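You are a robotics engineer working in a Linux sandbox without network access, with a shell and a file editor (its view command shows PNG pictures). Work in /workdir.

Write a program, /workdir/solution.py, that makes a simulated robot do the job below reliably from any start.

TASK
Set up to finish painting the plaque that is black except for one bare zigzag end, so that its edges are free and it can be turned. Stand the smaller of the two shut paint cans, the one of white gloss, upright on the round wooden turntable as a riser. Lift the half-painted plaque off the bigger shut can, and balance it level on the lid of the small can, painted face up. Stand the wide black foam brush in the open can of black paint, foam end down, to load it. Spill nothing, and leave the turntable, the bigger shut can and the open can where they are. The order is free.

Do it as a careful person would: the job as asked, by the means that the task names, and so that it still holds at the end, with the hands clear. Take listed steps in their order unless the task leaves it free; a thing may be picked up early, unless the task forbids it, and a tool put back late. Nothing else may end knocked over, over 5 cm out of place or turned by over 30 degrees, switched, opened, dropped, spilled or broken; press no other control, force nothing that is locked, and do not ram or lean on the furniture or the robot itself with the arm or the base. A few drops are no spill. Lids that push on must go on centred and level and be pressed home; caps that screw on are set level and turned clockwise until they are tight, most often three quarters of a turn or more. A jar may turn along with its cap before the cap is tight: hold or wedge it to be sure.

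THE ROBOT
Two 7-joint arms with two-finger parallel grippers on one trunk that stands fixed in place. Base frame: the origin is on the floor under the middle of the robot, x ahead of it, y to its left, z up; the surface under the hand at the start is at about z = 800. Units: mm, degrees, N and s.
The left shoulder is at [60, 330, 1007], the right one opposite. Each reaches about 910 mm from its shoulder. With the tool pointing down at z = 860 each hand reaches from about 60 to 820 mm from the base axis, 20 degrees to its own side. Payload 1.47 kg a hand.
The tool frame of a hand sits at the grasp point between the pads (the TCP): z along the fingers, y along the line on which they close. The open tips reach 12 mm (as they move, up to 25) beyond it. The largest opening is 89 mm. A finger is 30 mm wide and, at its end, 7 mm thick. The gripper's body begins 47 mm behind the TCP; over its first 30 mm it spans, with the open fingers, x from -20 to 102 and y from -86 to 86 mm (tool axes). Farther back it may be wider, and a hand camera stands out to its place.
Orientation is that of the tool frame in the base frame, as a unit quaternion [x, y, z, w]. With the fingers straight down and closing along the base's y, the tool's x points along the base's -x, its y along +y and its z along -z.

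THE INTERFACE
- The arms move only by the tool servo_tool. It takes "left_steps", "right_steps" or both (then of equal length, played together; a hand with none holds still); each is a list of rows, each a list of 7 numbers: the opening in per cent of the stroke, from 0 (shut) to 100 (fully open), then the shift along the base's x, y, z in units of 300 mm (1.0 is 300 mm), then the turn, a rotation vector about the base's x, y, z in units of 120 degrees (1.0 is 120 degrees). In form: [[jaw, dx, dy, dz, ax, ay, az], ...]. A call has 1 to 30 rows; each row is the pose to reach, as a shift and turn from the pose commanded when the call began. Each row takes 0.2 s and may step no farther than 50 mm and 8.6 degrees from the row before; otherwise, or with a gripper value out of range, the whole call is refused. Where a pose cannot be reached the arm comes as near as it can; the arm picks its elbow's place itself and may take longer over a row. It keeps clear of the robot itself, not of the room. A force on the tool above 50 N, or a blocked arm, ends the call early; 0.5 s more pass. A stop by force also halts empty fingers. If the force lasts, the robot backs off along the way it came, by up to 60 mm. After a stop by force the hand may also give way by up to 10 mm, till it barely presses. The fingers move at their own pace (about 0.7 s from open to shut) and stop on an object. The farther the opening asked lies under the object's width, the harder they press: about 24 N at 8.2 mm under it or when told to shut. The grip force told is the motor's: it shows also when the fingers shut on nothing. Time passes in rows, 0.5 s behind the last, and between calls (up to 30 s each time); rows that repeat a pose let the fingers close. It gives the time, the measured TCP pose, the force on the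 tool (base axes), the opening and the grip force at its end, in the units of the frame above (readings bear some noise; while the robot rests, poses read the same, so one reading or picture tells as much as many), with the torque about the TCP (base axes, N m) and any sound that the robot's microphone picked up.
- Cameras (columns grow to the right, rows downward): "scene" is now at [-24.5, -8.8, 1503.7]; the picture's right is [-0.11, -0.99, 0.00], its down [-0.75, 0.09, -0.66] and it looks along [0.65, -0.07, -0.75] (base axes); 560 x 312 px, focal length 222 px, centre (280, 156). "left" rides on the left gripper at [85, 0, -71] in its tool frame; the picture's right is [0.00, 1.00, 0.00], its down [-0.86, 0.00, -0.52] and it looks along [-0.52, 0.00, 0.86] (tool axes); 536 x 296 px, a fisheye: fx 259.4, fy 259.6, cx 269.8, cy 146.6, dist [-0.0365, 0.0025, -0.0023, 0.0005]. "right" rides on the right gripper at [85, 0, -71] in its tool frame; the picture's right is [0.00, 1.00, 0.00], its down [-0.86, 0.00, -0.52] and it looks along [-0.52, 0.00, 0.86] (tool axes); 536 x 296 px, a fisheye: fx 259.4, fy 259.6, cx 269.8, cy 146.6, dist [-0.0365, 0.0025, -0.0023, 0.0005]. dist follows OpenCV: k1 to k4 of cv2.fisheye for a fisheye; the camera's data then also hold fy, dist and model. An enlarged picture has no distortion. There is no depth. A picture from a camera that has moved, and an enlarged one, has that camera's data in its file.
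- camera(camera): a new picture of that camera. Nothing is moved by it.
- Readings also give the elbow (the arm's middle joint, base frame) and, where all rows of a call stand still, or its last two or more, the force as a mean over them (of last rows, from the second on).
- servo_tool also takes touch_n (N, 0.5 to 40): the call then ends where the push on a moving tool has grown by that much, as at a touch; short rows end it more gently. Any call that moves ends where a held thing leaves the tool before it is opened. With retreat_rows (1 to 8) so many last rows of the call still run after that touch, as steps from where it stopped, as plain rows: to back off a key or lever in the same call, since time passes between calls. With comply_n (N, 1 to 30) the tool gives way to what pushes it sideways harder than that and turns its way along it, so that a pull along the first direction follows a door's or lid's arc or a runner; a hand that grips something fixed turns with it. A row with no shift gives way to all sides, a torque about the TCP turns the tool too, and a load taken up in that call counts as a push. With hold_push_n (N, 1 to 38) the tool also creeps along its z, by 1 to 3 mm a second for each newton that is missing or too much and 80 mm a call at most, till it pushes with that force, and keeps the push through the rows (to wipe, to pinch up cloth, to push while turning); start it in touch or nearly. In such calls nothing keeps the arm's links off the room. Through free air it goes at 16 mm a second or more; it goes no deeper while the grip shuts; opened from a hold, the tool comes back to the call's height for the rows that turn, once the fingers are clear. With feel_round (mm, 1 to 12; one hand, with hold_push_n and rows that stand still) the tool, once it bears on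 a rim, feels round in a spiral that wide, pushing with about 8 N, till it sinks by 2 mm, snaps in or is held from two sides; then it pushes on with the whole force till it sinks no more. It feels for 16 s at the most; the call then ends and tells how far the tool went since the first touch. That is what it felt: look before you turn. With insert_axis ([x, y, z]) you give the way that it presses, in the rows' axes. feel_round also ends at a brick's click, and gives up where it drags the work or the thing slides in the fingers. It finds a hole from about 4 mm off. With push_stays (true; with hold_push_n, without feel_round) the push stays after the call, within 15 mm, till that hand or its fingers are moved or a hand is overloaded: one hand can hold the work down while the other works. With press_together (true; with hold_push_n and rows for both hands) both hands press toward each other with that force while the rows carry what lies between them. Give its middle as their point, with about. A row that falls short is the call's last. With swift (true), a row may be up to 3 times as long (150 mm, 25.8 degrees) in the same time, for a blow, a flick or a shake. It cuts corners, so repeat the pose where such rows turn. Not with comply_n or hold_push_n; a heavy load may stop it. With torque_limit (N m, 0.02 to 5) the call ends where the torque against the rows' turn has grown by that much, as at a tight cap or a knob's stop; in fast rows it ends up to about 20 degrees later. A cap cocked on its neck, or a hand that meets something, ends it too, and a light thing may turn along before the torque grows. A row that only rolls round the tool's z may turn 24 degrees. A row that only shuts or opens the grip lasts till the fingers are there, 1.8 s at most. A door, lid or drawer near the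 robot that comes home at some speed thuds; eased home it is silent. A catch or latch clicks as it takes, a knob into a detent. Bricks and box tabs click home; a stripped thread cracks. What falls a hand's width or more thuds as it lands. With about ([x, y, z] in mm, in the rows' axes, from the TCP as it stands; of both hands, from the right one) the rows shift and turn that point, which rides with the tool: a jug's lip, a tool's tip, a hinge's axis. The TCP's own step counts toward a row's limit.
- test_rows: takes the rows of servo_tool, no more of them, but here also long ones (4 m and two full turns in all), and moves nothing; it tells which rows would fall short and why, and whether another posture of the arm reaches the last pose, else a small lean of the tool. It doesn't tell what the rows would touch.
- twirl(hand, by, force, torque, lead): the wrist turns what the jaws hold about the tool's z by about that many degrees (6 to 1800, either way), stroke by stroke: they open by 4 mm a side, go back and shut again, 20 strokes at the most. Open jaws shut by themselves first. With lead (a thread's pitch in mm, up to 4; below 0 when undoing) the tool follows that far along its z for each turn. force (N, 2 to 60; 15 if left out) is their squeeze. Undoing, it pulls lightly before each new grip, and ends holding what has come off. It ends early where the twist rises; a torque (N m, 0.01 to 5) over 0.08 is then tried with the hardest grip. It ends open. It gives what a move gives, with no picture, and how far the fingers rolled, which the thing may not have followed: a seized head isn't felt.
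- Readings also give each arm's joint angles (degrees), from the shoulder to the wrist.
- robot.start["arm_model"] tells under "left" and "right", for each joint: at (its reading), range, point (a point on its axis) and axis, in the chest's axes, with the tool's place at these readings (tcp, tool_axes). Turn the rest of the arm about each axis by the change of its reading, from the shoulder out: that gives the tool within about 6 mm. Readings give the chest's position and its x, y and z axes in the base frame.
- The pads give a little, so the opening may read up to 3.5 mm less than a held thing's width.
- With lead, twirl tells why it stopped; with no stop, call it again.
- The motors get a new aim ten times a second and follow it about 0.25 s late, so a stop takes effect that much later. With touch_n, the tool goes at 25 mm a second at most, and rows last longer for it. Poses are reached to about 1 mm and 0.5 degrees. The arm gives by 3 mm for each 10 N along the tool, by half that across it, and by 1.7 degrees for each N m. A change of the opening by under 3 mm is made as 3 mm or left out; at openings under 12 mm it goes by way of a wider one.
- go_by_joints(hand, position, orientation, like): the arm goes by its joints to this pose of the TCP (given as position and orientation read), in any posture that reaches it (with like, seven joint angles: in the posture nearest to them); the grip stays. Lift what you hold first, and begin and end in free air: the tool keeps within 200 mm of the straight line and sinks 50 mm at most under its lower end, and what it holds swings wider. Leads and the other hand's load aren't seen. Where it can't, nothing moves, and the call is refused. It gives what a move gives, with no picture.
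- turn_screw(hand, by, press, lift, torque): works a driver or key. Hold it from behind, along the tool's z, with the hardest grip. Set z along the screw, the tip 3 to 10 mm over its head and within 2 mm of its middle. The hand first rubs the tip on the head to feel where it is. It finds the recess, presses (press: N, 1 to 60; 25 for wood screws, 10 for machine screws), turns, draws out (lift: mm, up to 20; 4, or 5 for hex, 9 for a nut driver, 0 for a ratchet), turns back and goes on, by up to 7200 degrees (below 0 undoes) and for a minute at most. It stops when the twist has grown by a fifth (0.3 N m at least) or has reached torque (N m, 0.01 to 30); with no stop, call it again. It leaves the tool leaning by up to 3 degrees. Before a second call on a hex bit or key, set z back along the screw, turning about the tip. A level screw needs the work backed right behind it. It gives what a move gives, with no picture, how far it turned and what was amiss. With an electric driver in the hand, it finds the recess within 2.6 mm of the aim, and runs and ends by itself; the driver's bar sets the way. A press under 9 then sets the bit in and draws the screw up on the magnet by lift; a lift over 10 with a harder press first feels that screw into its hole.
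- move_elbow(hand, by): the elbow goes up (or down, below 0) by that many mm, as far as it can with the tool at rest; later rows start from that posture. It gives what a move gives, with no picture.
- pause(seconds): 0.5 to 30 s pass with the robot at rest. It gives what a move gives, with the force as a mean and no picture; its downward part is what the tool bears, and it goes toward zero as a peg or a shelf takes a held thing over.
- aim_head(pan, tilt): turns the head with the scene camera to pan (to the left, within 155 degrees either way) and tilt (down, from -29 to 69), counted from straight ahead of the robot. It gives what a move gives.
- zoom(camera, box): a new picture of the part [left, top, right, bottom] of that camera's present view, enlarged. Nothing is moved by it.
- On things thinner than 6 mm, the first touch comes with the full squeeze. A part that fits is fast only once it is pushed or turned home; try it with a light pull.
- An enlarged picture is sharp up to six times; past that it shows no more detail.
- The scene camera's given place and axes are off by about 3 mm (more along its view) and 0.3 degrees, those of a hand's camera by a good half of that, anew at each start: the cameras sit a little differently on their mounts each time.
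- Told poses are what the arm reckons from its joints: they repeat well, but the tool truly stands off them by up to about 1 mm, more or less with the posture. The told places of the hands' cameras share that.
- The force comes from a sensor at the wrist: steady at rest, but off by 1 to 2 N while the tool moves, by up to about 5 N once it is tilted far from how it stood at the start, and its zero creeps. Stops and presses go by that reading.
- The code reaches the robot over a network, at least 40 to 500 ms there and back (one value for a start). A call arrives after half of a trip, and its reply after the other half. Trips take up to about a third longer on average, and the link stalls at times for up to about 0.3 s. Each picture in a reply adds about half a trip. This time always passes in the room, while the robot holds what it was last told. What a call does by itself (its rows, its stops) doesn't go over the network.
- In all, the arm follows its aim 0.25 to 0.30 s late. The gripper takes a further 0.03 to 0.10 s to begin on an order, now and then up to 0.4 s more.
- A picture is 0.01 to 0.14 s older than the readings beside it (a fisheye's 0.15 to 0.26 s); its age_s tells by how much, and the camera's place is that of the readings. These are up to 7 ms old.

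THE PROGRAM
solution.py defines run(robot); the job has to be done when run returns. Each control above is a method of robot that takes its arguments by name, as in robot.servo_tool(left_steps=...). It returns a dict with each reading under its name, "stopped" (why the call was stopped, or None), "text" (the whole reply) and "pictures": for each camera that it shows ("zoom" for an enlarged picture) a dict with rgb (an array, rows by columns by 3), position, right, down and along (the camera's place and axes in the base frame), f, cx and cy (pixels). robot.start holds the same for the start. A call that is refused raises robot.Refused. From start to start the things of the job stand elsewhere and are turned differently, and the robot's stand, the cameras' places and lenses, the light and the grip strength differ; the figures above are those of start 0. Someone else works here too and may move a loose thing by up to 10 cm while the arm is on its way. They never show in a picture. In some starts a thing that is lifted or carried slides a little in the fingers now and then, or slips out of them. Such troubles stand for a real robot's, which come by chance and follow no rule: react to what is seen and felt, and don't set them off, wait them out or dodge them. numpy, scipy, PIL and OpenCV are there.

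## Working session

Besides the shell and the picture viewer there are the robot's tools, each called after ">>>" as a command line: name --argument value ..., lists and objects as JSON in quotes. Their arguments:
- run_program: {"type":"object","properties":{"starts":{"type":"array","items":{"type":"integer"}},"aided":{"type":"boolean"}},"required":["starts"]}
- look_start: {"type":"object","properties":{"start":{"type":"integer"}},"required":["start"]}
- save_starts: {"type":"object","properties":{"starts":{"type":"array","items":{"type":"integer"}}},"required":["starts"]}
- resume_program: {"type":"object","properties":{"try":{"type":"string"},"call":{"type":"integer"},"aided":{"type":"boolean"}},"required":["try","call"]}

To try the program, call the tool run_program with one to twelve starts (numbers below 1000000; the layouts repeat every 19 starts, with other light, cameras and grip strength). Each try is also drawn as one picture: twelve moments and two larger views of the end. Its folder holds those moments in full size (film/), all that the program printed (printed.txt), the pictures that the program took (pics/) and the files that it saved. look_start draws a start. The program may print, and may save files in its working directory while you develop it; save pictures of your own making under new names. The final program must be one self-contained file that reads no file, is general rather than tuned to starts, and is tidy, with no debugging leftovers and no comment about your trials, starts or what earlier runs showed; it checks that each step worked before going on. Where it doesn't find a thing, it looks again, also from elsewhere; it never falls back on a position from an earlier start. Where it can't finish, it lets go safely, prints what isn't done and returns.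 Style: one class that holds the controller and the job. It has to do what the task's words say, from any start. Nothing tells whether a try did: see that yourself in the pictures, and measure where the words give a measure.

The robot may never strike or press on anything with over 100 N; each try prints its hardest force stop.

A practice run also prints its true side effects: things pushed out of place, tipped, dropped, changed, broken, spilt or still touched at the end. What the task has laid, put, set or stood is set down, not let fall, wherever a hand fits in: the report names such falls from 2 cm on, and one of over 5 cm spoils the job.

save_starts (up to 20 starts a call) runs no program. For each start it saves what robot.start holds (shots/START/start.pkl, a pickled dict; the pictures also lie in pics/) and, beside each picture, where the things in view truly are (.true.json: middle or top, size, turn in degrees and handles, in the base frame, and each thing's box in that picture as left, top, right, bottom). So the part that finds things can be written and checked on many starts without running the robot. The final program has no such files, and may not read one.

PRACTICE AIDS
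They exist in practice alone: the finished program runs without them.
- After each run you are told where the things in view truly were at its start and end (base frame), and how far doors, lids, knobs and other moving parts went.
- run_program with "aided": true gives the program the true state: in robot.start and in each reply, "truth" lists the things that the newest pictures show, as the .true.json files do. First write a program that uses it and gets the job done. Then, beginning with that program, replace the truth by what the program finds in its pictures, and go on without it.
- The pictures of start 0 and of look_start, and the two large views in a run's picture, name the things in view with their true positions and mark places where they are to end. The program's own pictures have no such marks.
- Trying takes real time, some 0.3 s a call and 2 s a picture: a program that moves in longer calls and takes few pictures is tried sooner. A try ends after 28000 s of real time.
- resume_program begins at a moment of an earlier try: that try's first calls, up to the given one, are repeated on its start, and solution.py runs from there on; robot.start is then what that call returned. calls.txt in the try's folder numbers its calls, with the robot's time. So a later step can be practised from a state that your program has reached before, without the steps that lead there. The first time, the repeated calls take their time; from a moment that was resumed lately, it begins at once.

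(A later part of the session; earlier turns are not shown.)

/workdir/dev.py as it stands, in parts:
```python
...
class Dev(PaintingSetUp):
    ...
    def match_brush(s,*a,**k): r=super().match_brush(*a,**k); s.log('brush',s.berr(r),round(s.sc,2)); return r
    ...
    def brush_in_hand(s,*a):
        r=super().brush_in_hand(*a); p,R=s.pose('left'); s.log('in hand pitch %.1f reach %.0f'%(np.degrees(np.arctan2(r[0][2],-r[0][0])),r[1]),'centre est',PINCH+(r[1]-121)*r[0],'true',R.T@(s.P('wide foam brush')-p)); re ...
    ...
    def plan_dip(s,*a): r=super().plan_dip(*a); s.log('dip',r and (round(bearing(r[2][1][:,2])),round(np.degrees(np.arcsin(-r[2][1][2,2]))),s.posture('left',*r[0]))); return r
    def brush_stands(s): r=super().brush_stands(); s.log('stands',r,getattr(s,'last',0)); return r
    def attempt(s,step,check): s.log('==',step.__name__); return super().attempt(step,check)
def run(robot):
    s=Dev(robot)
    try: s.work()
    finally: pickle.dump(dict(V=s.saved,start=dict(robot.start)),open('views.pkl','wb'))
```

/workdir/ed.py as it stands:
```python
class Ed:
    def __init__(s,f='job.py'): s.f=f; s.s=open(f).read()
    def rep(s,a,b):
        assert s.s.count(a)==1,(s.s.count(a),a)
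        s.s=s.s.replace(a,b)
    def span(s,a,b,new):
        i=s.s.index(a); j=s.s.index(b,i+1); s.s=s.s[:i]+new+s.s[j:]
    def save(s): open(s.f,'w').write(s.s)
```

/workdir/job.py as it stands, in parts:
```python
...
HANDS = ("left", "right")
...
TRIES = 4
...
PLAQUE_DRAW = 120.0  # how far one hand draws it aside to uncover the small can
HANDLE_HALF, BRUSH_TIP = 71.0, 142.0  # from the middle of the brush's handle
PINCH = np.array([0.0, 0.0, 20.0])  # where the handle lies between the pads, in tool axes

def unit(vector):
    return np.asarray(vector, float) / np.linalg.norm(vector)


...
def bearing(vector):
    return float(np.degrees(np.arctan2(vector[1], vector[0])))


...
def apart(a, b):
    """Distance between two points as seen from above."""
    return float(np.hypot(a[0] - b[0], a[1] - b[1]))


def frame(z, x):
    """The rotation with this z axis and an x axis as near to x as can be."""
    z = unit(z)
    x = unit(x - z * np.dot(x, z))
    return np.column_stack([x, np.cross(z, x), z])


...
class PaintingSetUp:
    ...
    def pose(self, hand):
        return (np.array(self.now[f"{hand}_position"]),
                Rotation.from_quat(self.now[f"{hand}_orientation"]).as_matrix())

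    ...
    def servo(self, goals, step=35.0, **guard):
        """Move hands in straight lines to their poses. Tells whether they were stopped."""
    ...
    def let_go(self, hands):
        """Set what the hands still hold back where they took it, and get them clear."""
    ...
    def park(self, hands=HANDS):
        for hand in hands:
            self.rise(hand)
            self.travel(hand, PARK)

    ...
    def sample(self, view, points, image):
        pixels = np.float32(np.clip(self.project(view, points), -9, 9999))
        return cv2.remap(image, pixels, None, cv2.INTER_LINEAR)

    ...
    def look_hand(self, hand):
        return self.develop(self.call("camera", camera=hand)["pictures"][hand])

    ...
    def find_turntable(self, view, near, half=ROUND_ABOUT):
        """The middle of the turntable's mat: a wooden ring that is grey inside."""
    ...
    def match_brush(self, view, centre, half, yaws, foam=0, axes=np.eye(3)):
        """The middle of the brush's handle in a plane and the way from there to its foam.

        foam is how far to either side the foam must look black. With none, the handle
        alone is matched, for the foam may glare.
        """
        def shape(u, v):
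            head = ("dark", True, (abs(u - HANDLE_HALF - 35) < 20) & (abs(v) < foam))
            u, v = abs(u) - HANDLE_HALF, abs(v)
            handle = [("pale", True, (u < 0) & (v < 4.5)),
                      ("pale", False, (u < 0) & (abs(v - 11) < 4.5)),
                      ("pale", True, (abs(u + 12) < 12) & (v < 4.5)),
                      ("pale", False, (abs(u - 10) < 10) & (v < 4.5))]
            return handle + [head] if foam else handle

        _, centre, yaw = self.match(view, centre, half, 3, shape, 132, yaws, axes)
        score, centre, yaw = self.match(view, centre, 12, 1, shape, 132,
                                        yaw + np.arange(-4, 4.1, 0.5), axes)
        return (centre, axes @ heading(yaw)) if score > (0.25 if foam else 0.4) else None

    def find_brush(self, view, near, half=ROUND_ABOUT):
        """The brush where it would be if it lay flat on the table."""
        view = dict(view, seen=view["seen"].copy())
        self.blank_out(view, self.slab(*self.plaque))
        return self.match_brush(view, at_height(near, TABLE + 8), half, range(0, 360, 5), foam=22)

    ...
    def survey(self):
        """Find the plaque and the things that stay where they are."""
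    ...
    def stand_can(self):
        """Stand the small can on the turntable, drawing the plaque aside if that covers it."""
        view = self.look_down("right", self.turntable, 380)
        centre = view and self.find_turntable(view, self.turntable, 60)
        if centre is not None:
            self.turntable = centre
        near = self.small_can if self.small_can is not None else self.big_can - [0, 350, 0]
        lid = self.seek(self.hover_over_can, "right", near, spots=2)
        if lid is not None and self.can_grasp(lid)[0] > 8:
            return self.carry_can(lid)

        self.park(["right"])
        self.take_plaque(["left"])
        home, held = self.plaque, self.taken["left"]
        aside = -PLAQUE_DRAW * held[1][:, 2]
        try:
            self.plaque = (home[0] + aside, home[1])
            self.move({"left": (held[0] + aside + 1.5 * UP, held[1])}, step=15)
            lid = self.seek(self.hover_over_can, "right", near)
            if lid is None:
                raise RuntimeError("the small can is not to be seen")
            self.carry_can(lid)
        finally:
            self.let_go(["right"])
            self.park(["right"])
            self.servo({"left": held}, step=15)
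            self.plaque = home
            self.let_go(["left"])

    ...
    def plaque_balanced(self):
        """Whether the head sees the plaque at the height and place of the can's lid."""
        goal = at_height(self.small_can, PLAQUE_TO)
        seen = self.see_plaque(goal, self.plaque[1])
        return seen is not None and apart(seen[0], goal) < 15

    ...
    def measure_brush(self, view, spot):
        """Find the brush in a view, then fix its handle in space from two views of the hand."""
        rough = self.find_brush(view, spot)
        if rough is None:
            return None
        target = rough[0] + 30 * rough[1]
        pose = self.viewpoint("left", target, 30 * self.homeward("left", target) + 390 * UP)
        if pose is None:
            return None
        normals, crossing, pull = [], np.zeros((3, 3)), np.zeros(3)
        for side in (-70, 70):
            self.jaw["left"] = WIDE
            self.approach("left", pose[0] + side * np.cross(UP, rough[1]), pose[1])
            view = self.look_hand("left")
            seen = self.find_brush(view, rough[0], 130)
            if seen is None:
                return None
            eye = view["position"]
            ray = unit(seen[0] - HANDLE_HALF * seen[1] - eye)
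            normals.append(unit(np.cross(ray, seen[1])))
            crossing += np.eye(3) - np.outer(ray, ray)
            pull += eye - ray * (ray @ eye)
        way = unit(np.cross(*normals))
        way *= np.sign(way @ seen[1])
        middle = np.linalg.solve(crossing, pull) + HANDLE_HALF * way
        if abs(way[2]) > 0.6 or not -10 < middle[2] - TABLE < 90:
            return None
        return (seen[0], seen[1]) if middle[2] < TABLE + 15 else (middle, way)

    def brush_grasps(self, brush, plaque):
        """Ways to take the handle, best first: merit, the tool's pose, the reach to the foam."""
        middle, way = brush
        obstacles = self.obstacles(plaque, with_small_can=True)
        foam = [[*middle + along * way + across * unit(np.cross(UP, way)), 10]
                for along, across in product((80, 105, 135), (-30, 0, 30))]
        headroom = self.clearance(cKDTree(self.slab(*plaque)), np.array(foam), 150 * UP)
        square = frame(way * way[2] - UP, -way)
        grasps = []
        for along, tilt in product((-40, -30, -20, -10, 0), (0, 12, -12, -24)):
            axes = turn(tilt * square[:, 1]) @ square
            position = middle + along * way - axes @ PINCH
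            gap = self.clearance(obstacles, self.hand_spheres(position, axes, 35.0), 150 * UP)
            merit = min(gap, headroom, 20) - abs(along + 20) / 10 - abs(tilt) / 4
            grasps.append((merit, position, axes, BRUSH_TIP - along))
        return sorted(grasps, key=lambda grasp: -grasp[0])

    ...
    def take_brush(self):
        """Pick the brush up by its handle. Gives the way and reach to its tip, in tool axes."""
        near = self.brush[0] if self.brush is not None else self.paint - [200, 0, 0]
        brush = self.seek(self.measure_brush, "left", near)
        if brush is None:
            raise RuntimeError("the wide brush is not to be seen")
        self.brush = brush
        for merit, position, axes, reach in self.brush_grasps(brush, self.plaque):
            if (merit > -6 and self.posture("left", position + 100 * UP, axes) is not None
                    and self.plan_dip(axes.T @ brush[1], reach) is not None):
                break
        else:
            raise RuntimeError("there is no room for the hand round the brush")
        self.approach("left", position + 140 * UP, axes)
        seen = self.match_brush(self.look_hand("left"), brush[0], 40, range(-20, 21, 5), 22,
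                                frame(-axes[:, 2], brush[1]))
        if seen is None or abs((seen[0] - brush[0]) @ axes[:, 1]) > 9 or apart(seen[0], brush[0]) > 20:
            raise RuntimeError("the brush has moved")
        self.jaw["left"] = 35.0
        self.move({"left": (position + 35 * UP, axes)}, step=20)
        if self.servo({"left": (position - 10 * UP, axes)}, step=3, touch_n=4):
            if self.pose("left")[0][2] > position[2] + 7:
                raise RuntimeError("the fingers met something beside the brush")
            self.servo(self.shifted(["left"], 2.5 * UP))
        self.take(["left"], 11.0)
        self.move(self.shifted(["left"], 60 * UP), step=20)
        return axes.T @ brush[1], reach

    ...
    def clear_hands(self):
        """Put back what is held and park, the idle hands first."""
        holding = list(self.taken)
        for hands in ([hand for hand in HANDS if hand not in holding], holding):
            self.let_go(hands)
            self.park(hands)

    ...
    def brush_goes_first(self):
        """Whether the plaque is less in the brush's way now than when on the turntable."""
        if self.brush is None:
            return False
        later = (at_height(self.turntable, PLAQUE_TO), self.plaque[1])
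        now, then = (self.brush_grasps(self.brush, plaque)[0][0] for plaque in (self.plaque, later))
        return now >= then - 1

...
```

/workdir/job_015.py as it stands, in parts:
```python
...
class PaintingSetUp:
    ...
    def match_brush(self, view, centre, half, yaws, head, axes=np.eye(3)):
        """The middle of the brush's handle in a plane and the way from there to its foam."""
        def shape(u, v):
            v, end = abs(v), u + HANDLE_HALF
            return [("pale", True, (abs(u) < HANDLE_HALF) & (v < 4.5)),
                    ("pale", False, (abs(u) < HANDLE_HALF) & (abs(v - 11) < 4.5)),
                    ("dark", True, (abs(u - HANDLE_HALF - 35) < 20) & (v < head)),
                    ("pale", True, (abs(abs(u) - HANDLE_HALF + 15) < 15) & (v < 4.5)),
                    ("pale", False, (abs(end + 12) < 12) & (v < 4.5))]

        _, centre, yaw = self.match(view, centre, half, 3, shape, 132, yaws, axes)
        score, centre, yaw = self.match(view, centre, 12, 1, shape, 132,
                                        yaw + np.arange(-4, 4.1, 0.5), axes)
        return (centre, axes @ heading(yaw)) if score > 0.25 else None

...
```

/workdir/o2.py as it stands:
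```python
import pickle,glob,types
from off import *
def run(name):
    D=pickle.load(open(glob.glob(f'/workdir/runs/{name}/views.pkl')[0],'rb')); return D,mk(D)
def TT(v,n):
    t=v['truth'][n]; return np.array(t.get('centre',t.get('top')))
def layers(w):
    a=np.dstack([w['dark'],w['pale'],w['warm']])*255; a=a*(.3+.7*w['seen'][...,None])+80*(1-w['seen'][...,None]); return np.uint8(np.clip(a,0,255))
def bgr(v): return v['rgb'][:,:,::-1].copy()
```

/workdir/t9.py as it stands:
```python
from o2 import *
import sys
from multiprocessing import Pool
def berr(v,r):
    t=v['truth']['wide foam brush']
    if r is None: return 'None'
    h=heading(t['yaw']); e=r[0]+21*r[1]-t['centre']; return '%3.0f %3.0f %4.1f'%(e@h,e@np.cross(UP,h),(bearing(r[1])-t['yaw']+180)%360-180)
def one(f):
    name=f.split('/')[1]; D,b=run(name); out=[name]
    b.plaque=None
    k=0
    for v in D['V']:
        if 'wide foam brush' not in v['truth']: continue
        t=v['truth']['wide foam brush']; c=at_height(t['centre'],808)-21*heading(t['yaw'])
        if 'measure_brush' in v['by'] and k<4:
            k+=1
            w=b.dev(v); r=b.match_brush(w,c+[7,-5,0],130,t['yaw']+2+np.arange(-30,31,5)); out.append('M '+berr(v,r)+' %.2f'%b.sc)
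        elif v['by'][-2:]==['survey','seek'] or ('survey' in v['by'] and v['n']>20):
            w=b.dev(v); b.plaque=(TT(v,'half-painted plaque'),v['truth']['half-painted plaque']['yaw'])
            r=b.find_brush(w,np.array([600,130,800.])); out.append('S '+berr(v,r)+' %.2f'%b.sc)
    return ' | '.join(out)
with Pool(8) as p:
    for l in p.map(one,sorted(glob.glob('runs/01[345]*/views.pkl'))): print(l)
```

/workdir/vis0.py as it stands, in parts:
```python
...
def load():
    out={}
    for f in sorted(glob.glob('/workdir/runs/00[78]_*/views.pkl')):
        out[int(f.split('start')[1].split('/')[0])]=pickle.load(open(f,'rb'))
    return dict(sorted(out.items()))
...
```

View /workdir/v/a.png

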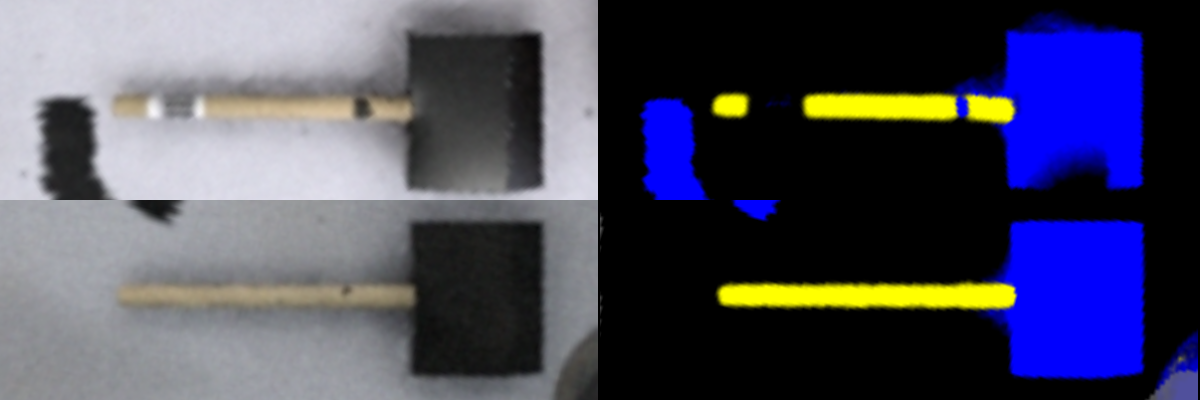

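```bash
cd /workdir && python - <<'E'
from ed import Ed
e=Ed()
e.rep('HANDLE_HALF, BRUSH_TIP = 71.0, 142.0','HANDLE_HALF, BRUSH_TIP = 74.0, 138.0')
e.rep('(abs(u - HANDLE_HALF - 35) < 20) & (abs(v) < foam)','(abs(u - HANDLE_HALF - 30) < 22) & (abs(v) < foam)')
e.rep('if score > (0.25 if foam else 0.4) else None','if score > 0.25 else None')
e.rep('(abs(u + 12) < 12) & (v < 4.5)),\n                      ("pale", False, (abs(u - 10) < 10)','(abs(u + 18) < 18) & (v < 4.5)),\n                      ("pale", False, (abs(u - 10) < 10)')
e.rep('product((80, 105, 135), (-30, 0, 30))','product((76, 101, 131), (-30, 0, 30))')
e.rep('product((-40, -30, -20, -10, 0), (0, 12, -12, -24))','product((-44, -34, -24, -14, -4), (0, 12, -12, -24))')
e.rep('abs(along + 20) / 10','abs(along + 24) / 10')
e.rep('seen = self.find_brush(view, rough[0], 130)','seen = self.match_brush(view, rough[0], 60, bearing(rough[1]) + np.arange(-30, 31, 5))')
e.rep('''        seen = self.match_brush(self.look_hand("left"), brush[0], 40, range(-20, 21, 5), 22,
                                frame(-axes[:, 2], brush[1]))
        if seen is None or abs((seen[0] - brush[0]) @ axes[:, 1]) > 9 or apart(seen[0], brush[0]) > 20:
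''','''        seen = self.match_brush(self.look_hand("left"), brush[0], 40, range(-20, 21, 5),
                                axes=frame(-axes[:, 2], brush[1]))
        if (seen is None or apart(seen[0], brush[0]) > 20
                or abs((seen[0] - brush[0]) @ axes[:, 1]) > 9):
''')
e.save()
e=Ed('dev.py'); e.rep('r[0]+21*r[1]','r[0]+17*r[1]'); e.save()
e=Ed('t9.py'); e.rep('r[0]+21*r[1]','r[0]+17*r[1]'); e.rep('-21*heading','-17*heading'); e.rep('c+[7,-5,0],130','c+[7,-5,0],60')
e.rep("elif v['by'][-2:]==['survey','seek'] or ('survey' in v['by'] and v['n']>20):","elif v is D['V'][4]:")
e.rep("    return ' | '.join(out)","""        elif 'load_brush' in v['by'] and v['by'][-2:]==['load_brush','look_hand']:
            w=b.dev(v); r=b.brush_in_hand(w,0); p,R=b.pose('left'); out.append('H %3.0f %3.0f %3.0f %.2f'%(*(PINCH+(r[1]-121)*r[0]-R.T@(TT(v,'wide foam brush')-p)),b.sc))
    return ' | '.join(out)""")
e.save()
E
python t9.py
```

```text
013_start11 | S  -4   0  2.0 0.69 | M   1   2  0.5 0.89 | M   1  -0  0.0 0.88
013_start14 | S None 0.22 | M  -2   1  0.0 0.87 | M  -1  -1 -0.5 0.87
013_start17 | S None 0.19 | M  -0  -0  0.5 0.89 | M  -0  -1  0.0 0.91
013_start8 | S None 0.18 | M  -2   1  2.0 0.85 | M  -2  -4 -2.0 0.91 | M  -6  -3  0.0 0.85 | M  -6  -2 -0.5 0.84
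013_start9 | S   0  -0 -1.5 0.30 | M  -1   2  1.0 0.90 | M  -2   0  0.0 0.89
014_start0 | S  -6   3  2.5 0.39 | M  -2   3  0.5 0.44 | M  -2   2  0.0 0.45 | H   4   0   1 0.48 | H   4   1  -0 0.48
014_start14 | S None 0.22 | M  -2   0  0.0 0.88 | M  -1  -1 -1.0 0.89 | H   2   0   6 0.42 | H   0   1   6 0.46 | M  -1   0  0.5 0.88 | M  -1  -1 -0.5 0.88 | H   1   0   1 0.45 | H   1  -0   1 0.46 | H   1   0   1 0.48
014_start17 | S None 0.19 | M   0  -1  0.5 0.89 | M   0  -1  0.0 0.91 | H  -3  -0  -2 0.50
014_start8 | S None 0.17 | M  -4   0  2.0 0.85 | M  -1  -4 -2.0 0.91 | H   4   1   5 0.37 | H   6   0   7 0.34
014_start9 | S   0  -1 -1.0 0.30 | M  -2   2  0.5 0.89 | M  -2   0  0.0 0.88 | H   0  -0  -1 0.50
015_start20 | S  -4  -1 -1.5 0.79 | M  -2   0  0.5 0.89 | M  -3  -0  0.0 0.91 | H   4  -0  -2 0.56 | H   3  -1  -1 0.53
015_start21 | S   6   6  1.5 0.56 | M  -0  -1  0.5 0.87 | M  -1  -1  0.0 0.87 | H  -1   0   5 0.45
015_start23 | S   4  -0  0.5 0.49 | M   0  -1  0.5 0.90 | M   0  -0  0.0 0.87 | M None 0.09 | M   1   0  1.0 0.90 | H  -0  -1   3 0.46 | H  -2  -1   4 0.47
015_start24 | S  -3  -5 -1.0 0.74 | M   0   0  0.5 0.92 | M   0   0  0.0 0.89 | M  -0   1  0.5 0.91 | M  -0   0  0.0 0.88
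015_start25 | S  11  -3 -1.0 0.50 | M  -1  -3  0.0 0.87 | M  -2  -3 -0.5 0.90 | H  -3   1  -1 0.55 | H  -4   1  -2 0.53
015_start26 | S  -5   3 -0.5 0.78 | M  -0   3  0.0 0.90 | M  -1   2 -0.5 0.90 | H  -1  -0   1 0.48
015_start29 | S   8  -3 -1.0 0.73 | M   1  -2  0.5 0.92 | M   1  -2 -0.5 0.90 | H  -1  -0   1 0.55
015_start31 | S   5  -1  0.0 0.35 | M   1   1  0.0 0.91 | M   1   0 -0.5 0.90 | H  -2   0   0 0.52
015_start32 | S   4   4 -1.5 0.83 | M  -0  -4  0.5 0.90 | M  -0  -5  0.0 0.90 | H   3   1   0 0.47
015_start35 | S   7  -4 -0.5 0.71 | M  -1   1  0.0 0.89 | M  -1  -0 -0.5 0.89 | M  -1   1  0.0 0.90 | M  -1  -0 -0.5 0.88
015_start37 | S   5  -2  1.5 0.83 | M  -1   1  1.0 0.84 | M   0   1  1.0 0.88 | M   1   1  1.0 0.88 | M   0   1  1.0 0.86 | H   2   1  -0 0.52
015_start53 | S  -7  -3  2.0 0.75 | M  -2  -3  0.5 0.89 | M  -2  -2  0.0 0.90 | H   1  -0   2 0.54
```

```bash
cd /workdir && python - <<'E'
from ed import Ed
e=Ed()
e.rep('(abs(u - HANDLE_HALF - 30) < 22)','(abs(u - HANDLE_HALF - 32) < 27)')
e.rep('foam=22)','foam=33)')
e.save()
E
python t9.py | sed 's/| M[^|]*//g'
```

```text
013_start11 | S  -4   0  2.0 0.65 
013_start14 | S None 0.22 
013_start17 | S None 0.19 
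013_start8 | S None 0.18 
013_start9 | S   0  -0 -1.5 0.30 
014_start0 | S  -6   3  2.5 0.36 | H   4   0   1 0.47 | H   4   1  -0 0.47
014_start14 | S None 0.22 | H   2   0   6 0.41 | H   0   1   6 0.44 | H   1   0   1 0.43 | H   1  -0   1 0.46 | H   1   0   1 0.46
014_start17 | S None 0.19 | H  -4  -0  -2 0.50
014_start8 | S None 0.17 | H   5   1   4 0.35 | H   5   0   7 0.34
014_start9 | S   0  -1 -1.0 0.30 | H   0  -0  -1 0.50
015_start20 | S  -4  -1 -1.5 0.79 | H   4  -0  -2 0.55 | H   3  -1  -1 0.51
015_start21 | S   6   6  1.5 0.56 | H  -1   0   5 0.44
015_start23 | S   4  -0  0.5 0.49 | H  -1  -1   3 0.46 | H  -2  -1   4 0.46
015_start24 | S  -3  -5 -1.0 0.73 
015_start25 | S  11  -2 -1.0 0.50 | H  -3   1  -1 0.54 | H  -4   1  -2 0.52
015_start26 | S  -5   3 -0.5 0.77 | H  -0  -0   1 0.48
015_start29 | S   7  -3 -0.5 0.72 | H  -1  -0   1 0.54
015_start31 | S   5  -1  0.0 0.35 | H  -2   0   0 0.51
015_start32 | S   4   4 -1.5 0.83 | H   3   1   0 0.45
015_start35 | S   7  -4 -0.5 0.71 
015_start37 | S   5  -2  1.5 0.83 | H   3   1  -0 0.51
015_start53 | S  -7  -3  2.0 0.70 | H   1  -0   2 0.54
```

```bash
cd /workdir && grep "moved brush" runs/0*/log.txt | awk '{print $1,$6,$7,$8,$9,$10,$11,$12,$13,$14}' | cut -c6-110 | tail -40; grep -h " dip " runs/01[45]*/log.txt | awk '{print $5}' | sort -n | uniq -c; cat shots/0/*scene*.true.json 2>/dev/null | python -c "
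import json,sys
for t in json.load(sys.stdin):
    if t['name'] in ('black enamel can','wide foam brush','white enamel can','half-painted plaque','turntable'): print(t)
" ; ls shots/0
```

```text
012_start3/log.txt:[470 [540.0, 152.0, 1209.0] [ 573. 131. 1209.] 134.0 47
012_start3/log.txt:[471 [573.0, 131.0, 1209.0] [ 599. 111. 1005.] 138.0 22
012_start3/log.txt:[473 [598.0, 111.0, 1005.0] [632. 83. 810.] 142.0 4 
013_start11/log.txt:[73 [949.0, 218.0, 920.0] [952. 216. 905.] 168.0 53 
013_start14/log.txt:[165 [850.0, 140.0, 919.0] [859. 139. 905.] 167.0 53 
013_start17/log.txt:[132 [740.0, 376.0, 948.0] [770. 400. 914.] -139.0 67 
013_start17/log.txt:[133 [770.0, 400.0, 914.0] [767. 397. 905.] -140.0 53 
013_start8/log.txt:[67 [576.0, 55.0, 1098.0] [ 756. 82. 1114.] -42.0 76
013_start8/log.txt:[68 [756.0, 82.0, 1114.0] [ 769. 52. 1079.] -36.0 37
013_start8/log.txt:[69 [769.0, 52.0, 1079.0] [ 580. -81. 1019.] -41.0 69
013_start8/log.txt:[70 [580.0, -81.0, 1019.0] [582. -83. 857.] -41.0 35 
013_start8/log.txt:[71 [582.0, -83.0, 857.0] [585. -85. 811.] -41.0 5 
013_start8/log.txt:[72 [585.0, -85.0, 811.0] [584. -84. 808.] -41.0 2 
013_start8/log.txt:[132 [697.0, 266.0, 916.0] [694. 246. 907.] 139.0 60 
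013_start9/log.txt:[176 [860.0, 277.0, 950.0] [895. 283. 905.] -167.0 53 
014_start0/log.txt:[65 [872.0, 411.0, 912.0] [877. 406. 905.] -179.0 128 
014_start14/log.txt:[128 [850.0, 141.0, 1068.0] [ 768. 82. 1056.] 157.0 57
014_start14/log.txt:[129 [768.0, 82.0, 1056.0] [ 641. 62. 1066.] 150.0 32
014_start14/log.txt:[130 [641.0, 62.0, 1066.0] [ 488. 84. 1062.] 144.0 11
014_start14/log.txt:[131 [488.0, 84.0, 1062.0] [488. 85. 869.] 144.0 11 
014_start14/log.txt:[132 [488.0, 85.0, 869.0] [488. 85. 814.] 144.0 5 
014_start14/log.txt:[133 [488.0, 85.0, 814.0] [488. 86. 808.] 144.0 2 
014_start14/log.txt:[184 [849.0, 141.0, 913.0] [858. 139. 905.] 168.0 53 
014_start17/log.txt:[122 [753.0, 382.0, 918.0] [770. 391. 903.] -152.0 54 
014_start8/log.txt:[76 [686.0, 267.0, 919.0] [696. 271. 923.] 163.0 77 
014_start8/log.txt:[77 [696.0, 271.0, 923.0] [702. 275. 905.] -176.0 52 
014_start9/log.txt:[165 [885.0, 280.0, 907.0] [895. 281. 904.] -172.0 53 
015_start20/log.txt:[65 [873.0, 359.0, 913.0] [879. 359. 905.] -178.0 53 
015_start21/log.txt:[64 [806.0, 154.0, 915.0] [818. 153. 905.] 168.0 53 
015_start23/log.txt:[50 [538.0, 335.0, 808.0] [535. 334. 808.] 10.0 2 
015_start23/log.txt:[111 [752.0, 397.0, 915.0] [762. 398. 905.] -174.0 53 
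015_start25/log.txt:[66 [748.0, 348.0, 916.0] [752. 350. 905.] -177.0 52 
015_start26/log.txt:[49 [616.0, 237.0, 808.0] [614. 239. 808.] 57.0 2 
015_start26/log.txt:[63 [855.0, 162.0, 915.0] [867. 159. 905.] 169.0 53 
015_start29/log.txt:[63 [809.0, 104.0, 915.0] [814. 102. 904.] 163.0 53 
015_start31/log.txt:[134 [793.0, 115.0, 909.0] [802. 114. 904.] 165.0 53 
015_start32/log.txt:[49 [562.0, 286.0, 808.0] [566. 288. 808.] 108.0 2 
015_start32/log.txt:[63 [806.0, 30.0, 914.0] [812. 28. 905.] 160.0 52 
015_start37/log.txt:[185 [801.0, 234.0, 914.0] [808. 233. 903.] 173.0 54 
015_start53/log.txt:[64 [869.0, 91.0, 915.0] [879. 87. 904.] 164.0 53 
      4 6,
      3 12,
      1 20,
      1 22,
     25 24,
      2 27,
      1 29,
      2 36,
      1 41,
      1 78,
pics
start.pklTraceback (most recent call last):
  File "<string>", line 3, in <module>
    for t in json.load(sys.stdin):
             ~~~~~~~~~^^^^^^^^^^^
    return loads(fp.read(),
        cls=cls, object_hook=object_hook,
        parse_float=parse_float, parse_int=parse_int,
        parse_constant=parse_constant, object_pairs_hook=object_pairs_hook, **kw)
    return _default_decoder.decode(s)
           ~~~~~~~~~~~~~~~~~~~~~~~^^^
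    obj, end = self.raw_decode(s, idx=_w(s, 0).end())
               ~~~~~~~~~~~~~~~^^^^^^^^^^^^^^^^^^^^^^^
    raise JSONDecodeError("Expecting value", s, err.value) from None
json.decoder.JSONDecodeError: Expecting value: line 1 column 1 (char 0)
```

```bash
cd /workdir && python - <<'E'
from ed import Ed
e=Ed()
e.rep('TRIES = 4\n','GOES = 8  # at one step of the job\nLOOKS = 4  # at one thing, until it is seen to keep still\n')
e.rep('for _ in range(TRIES):\n            if lid is None','for _ in range(LOOKS):\n            if lid is None')
e.rep('for look in range(TRIES):','for look in range(LOOKS):')
e.rep('range(2 * TRIES)','range(2 * LOOKS)')
e.rep('''        holding = {hand: self.taken[hand] for hand in hands
                   if hand in self.taken and self.now[f"{hand}_width"] > 5}
        for hand in hands:
            self.taken.pop(hand, None)
''','''        for hand in hands:
            if self.now[f"{hand}_width"] < 5:
                self.taken.pop(hand, None)
        holding = {hand: self.taken[hand] for hand in hands if hand in self.taken}
''')
e.rep('''        self.last = self.sample(view, np.array(handles), view["pale"]).mean(1).max()
        return self.last > 0.7
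''','''        return self.sample(view, np.array(handles), view["pale"]).mean(1).max() > 0.7
''')
e.rep('self.find_turntable(view, self.turntable, 60)\n        if centre','self.find_turntable(view, self.turntable, 130)\n        if centre')
e.span('    def attempt(','    def brush_goes_first','''    def ran(self, step, *arguments):
        """Run a step. Tells whether it came to its end, and prints what stopped it if not."""
        try:
            step(*arguments)
        except (RuntimeError, self.robot.Refused) as trouble:
            print(f"{step.__name__}: {trouble}")
            return False
        return True

    def attempt(self, step, check):
        """Do a step until its check passes, clearing the hands after each go."""
        for _ in range(GOES):
            self.ran(step)
            if not any(self.ran(self.clear_hands) for _ in range(GOES)):
                raise RuntimeError("the hands cannot be got clear")
            if check():
                return True
        return False

''')
e.save()
E
grep -n "def work" -A32 job.py; grep -n "def clear_hands" -A8 job.py
```

```text
982:    def work(self):
983-        done = dict.fromkeys(("can", "plaque", "brush"), False)
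984-        try:
985-            self.park()
986-            self.survey()
987-            self.park()
988-            if self.brush_goes_first():
989-                done["brush"] = self.attempt(self.load_brush, self.brush_stands)
990-            done["can"] = self.attempt(self.stand_can, self.can_stands)
991-            if done["can"]:
992-                done["plaque"] = self.attempt(self.balance_plaque, self.plaque_balanced)
993-            if not done["brush"]:
994-                done["brush"] = self.attempt(self.load_brush, self.brush_stands)
995-            done["plaque"] = done["plaque"] and self.plaque_balanced()
996-            done["brush"] = done["brush"] and self.brush_stands()
997-        except (RuntimeError, self.robot.Refused) as trouble:
998-            print(f"stopped: {trouble}")
999-            self.let_go(HANDS)
1000-        for part, text in (("can", "the small can does not stand on the turntable"),
1001-                           ("plaque", "the plaque is not balanced on the small can"),
1002-                           ("brush", "the wide brush does not stand in the black paint")):
1003-            if not done[part]:
1004-                print(f"not done: {text}")
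1005-
1006-
1007-def run(robot):
1008-    PaintingSetUp(robot).work()
948:    def clear_hands(self):
949-        """Put back what is held and park, the idle hands first."""
950-        holding = list(self.taken)
951-        for hands in ([hand for hand in HANDS if hand not in holding], holding):
952-            self.let_go(hands)
953-            self.park(hands)
954-
955-    def ran(self, step, *arguments):
956-        """Run a step. Tells whether it came to its end, and prints what stopped it if not."""
```

```bash
cd /workdir && python - <<'E'
from ed import Ed
e=Ed()
e.span('    def work(self):','def run(robot)','''    def set_up(self, done):
        """The three steps, each marked in done once it is seen to hold."""
        self.park()
        self.survey()
        self.park()
        if self.brush_goes_first():
            done["brush"] = self.attempt(self.load_brush, self.brush_stands)
        done["can"] = self.attempt(self.stand_can, self.can_stands)
        if done["can"]:
            done["plaque"] = self.attempt(self.balance_plaque, self.plaque_balanced)
        if not (done["brush"] and self.brush_stands()):
            done["brush"] = self.attempt(self.load_brush, self.brush_stands)
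            done["plaque"] = done["plaque"] and self.plaque_balanced()

    def work(self):
        done = dict.fromkeys(FAULTS, False)
        if not self.ran(self.set_up, done):
            self.ran(self.clear_hands)
        for part, fault in FAULTS.items():
            if not done[part]:
                print(f"not done: {fault}")


''')
e.rep('''

def unit(vector):''','''
FAULTS = {"can": "the small can does not stand on the turntable",
          "plaque": "the plaque is not balanced on the small can",
          "brush": "the wide brush does not stand in the black paint"}


def unit(vector):''')
e.rep('''            self.let_go(["right"])
            self.park(["right"])
            self.servo({"left": held}, step=15)
''','''            self.ran(self.clear_hands, ["right"])
            self.servo({"left": held}, step=15)
''')
e.rep('''    def clear_hands(self):
        """Put back what is held and park, the idle hands first."""
        holding = list(self.taken)
        for hands in ([hand for hand in HANDS if hand not in holding], holding):
            self.let_go(hands)
            self.park(hands)
''','''    def clear_hands(self, hands=HANDS):
        """Put back what is held and park, the idle hands first."""
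        holding = [hand for hand in hands if hand in self.taken]
        for group in ([hand for hand in hands if hand not in holding], holding):
            self.let_go(group)
            self.park(group)
''')
e.save()
e=Ed('dev.py'); e.rep(",r,getattr(s,'last',0))",",r)"); e.save()
E
python -c "import job"; cat solution.py
```

```text
import sys; sys.path.insert(0,"/workdir")
from dev import run
```

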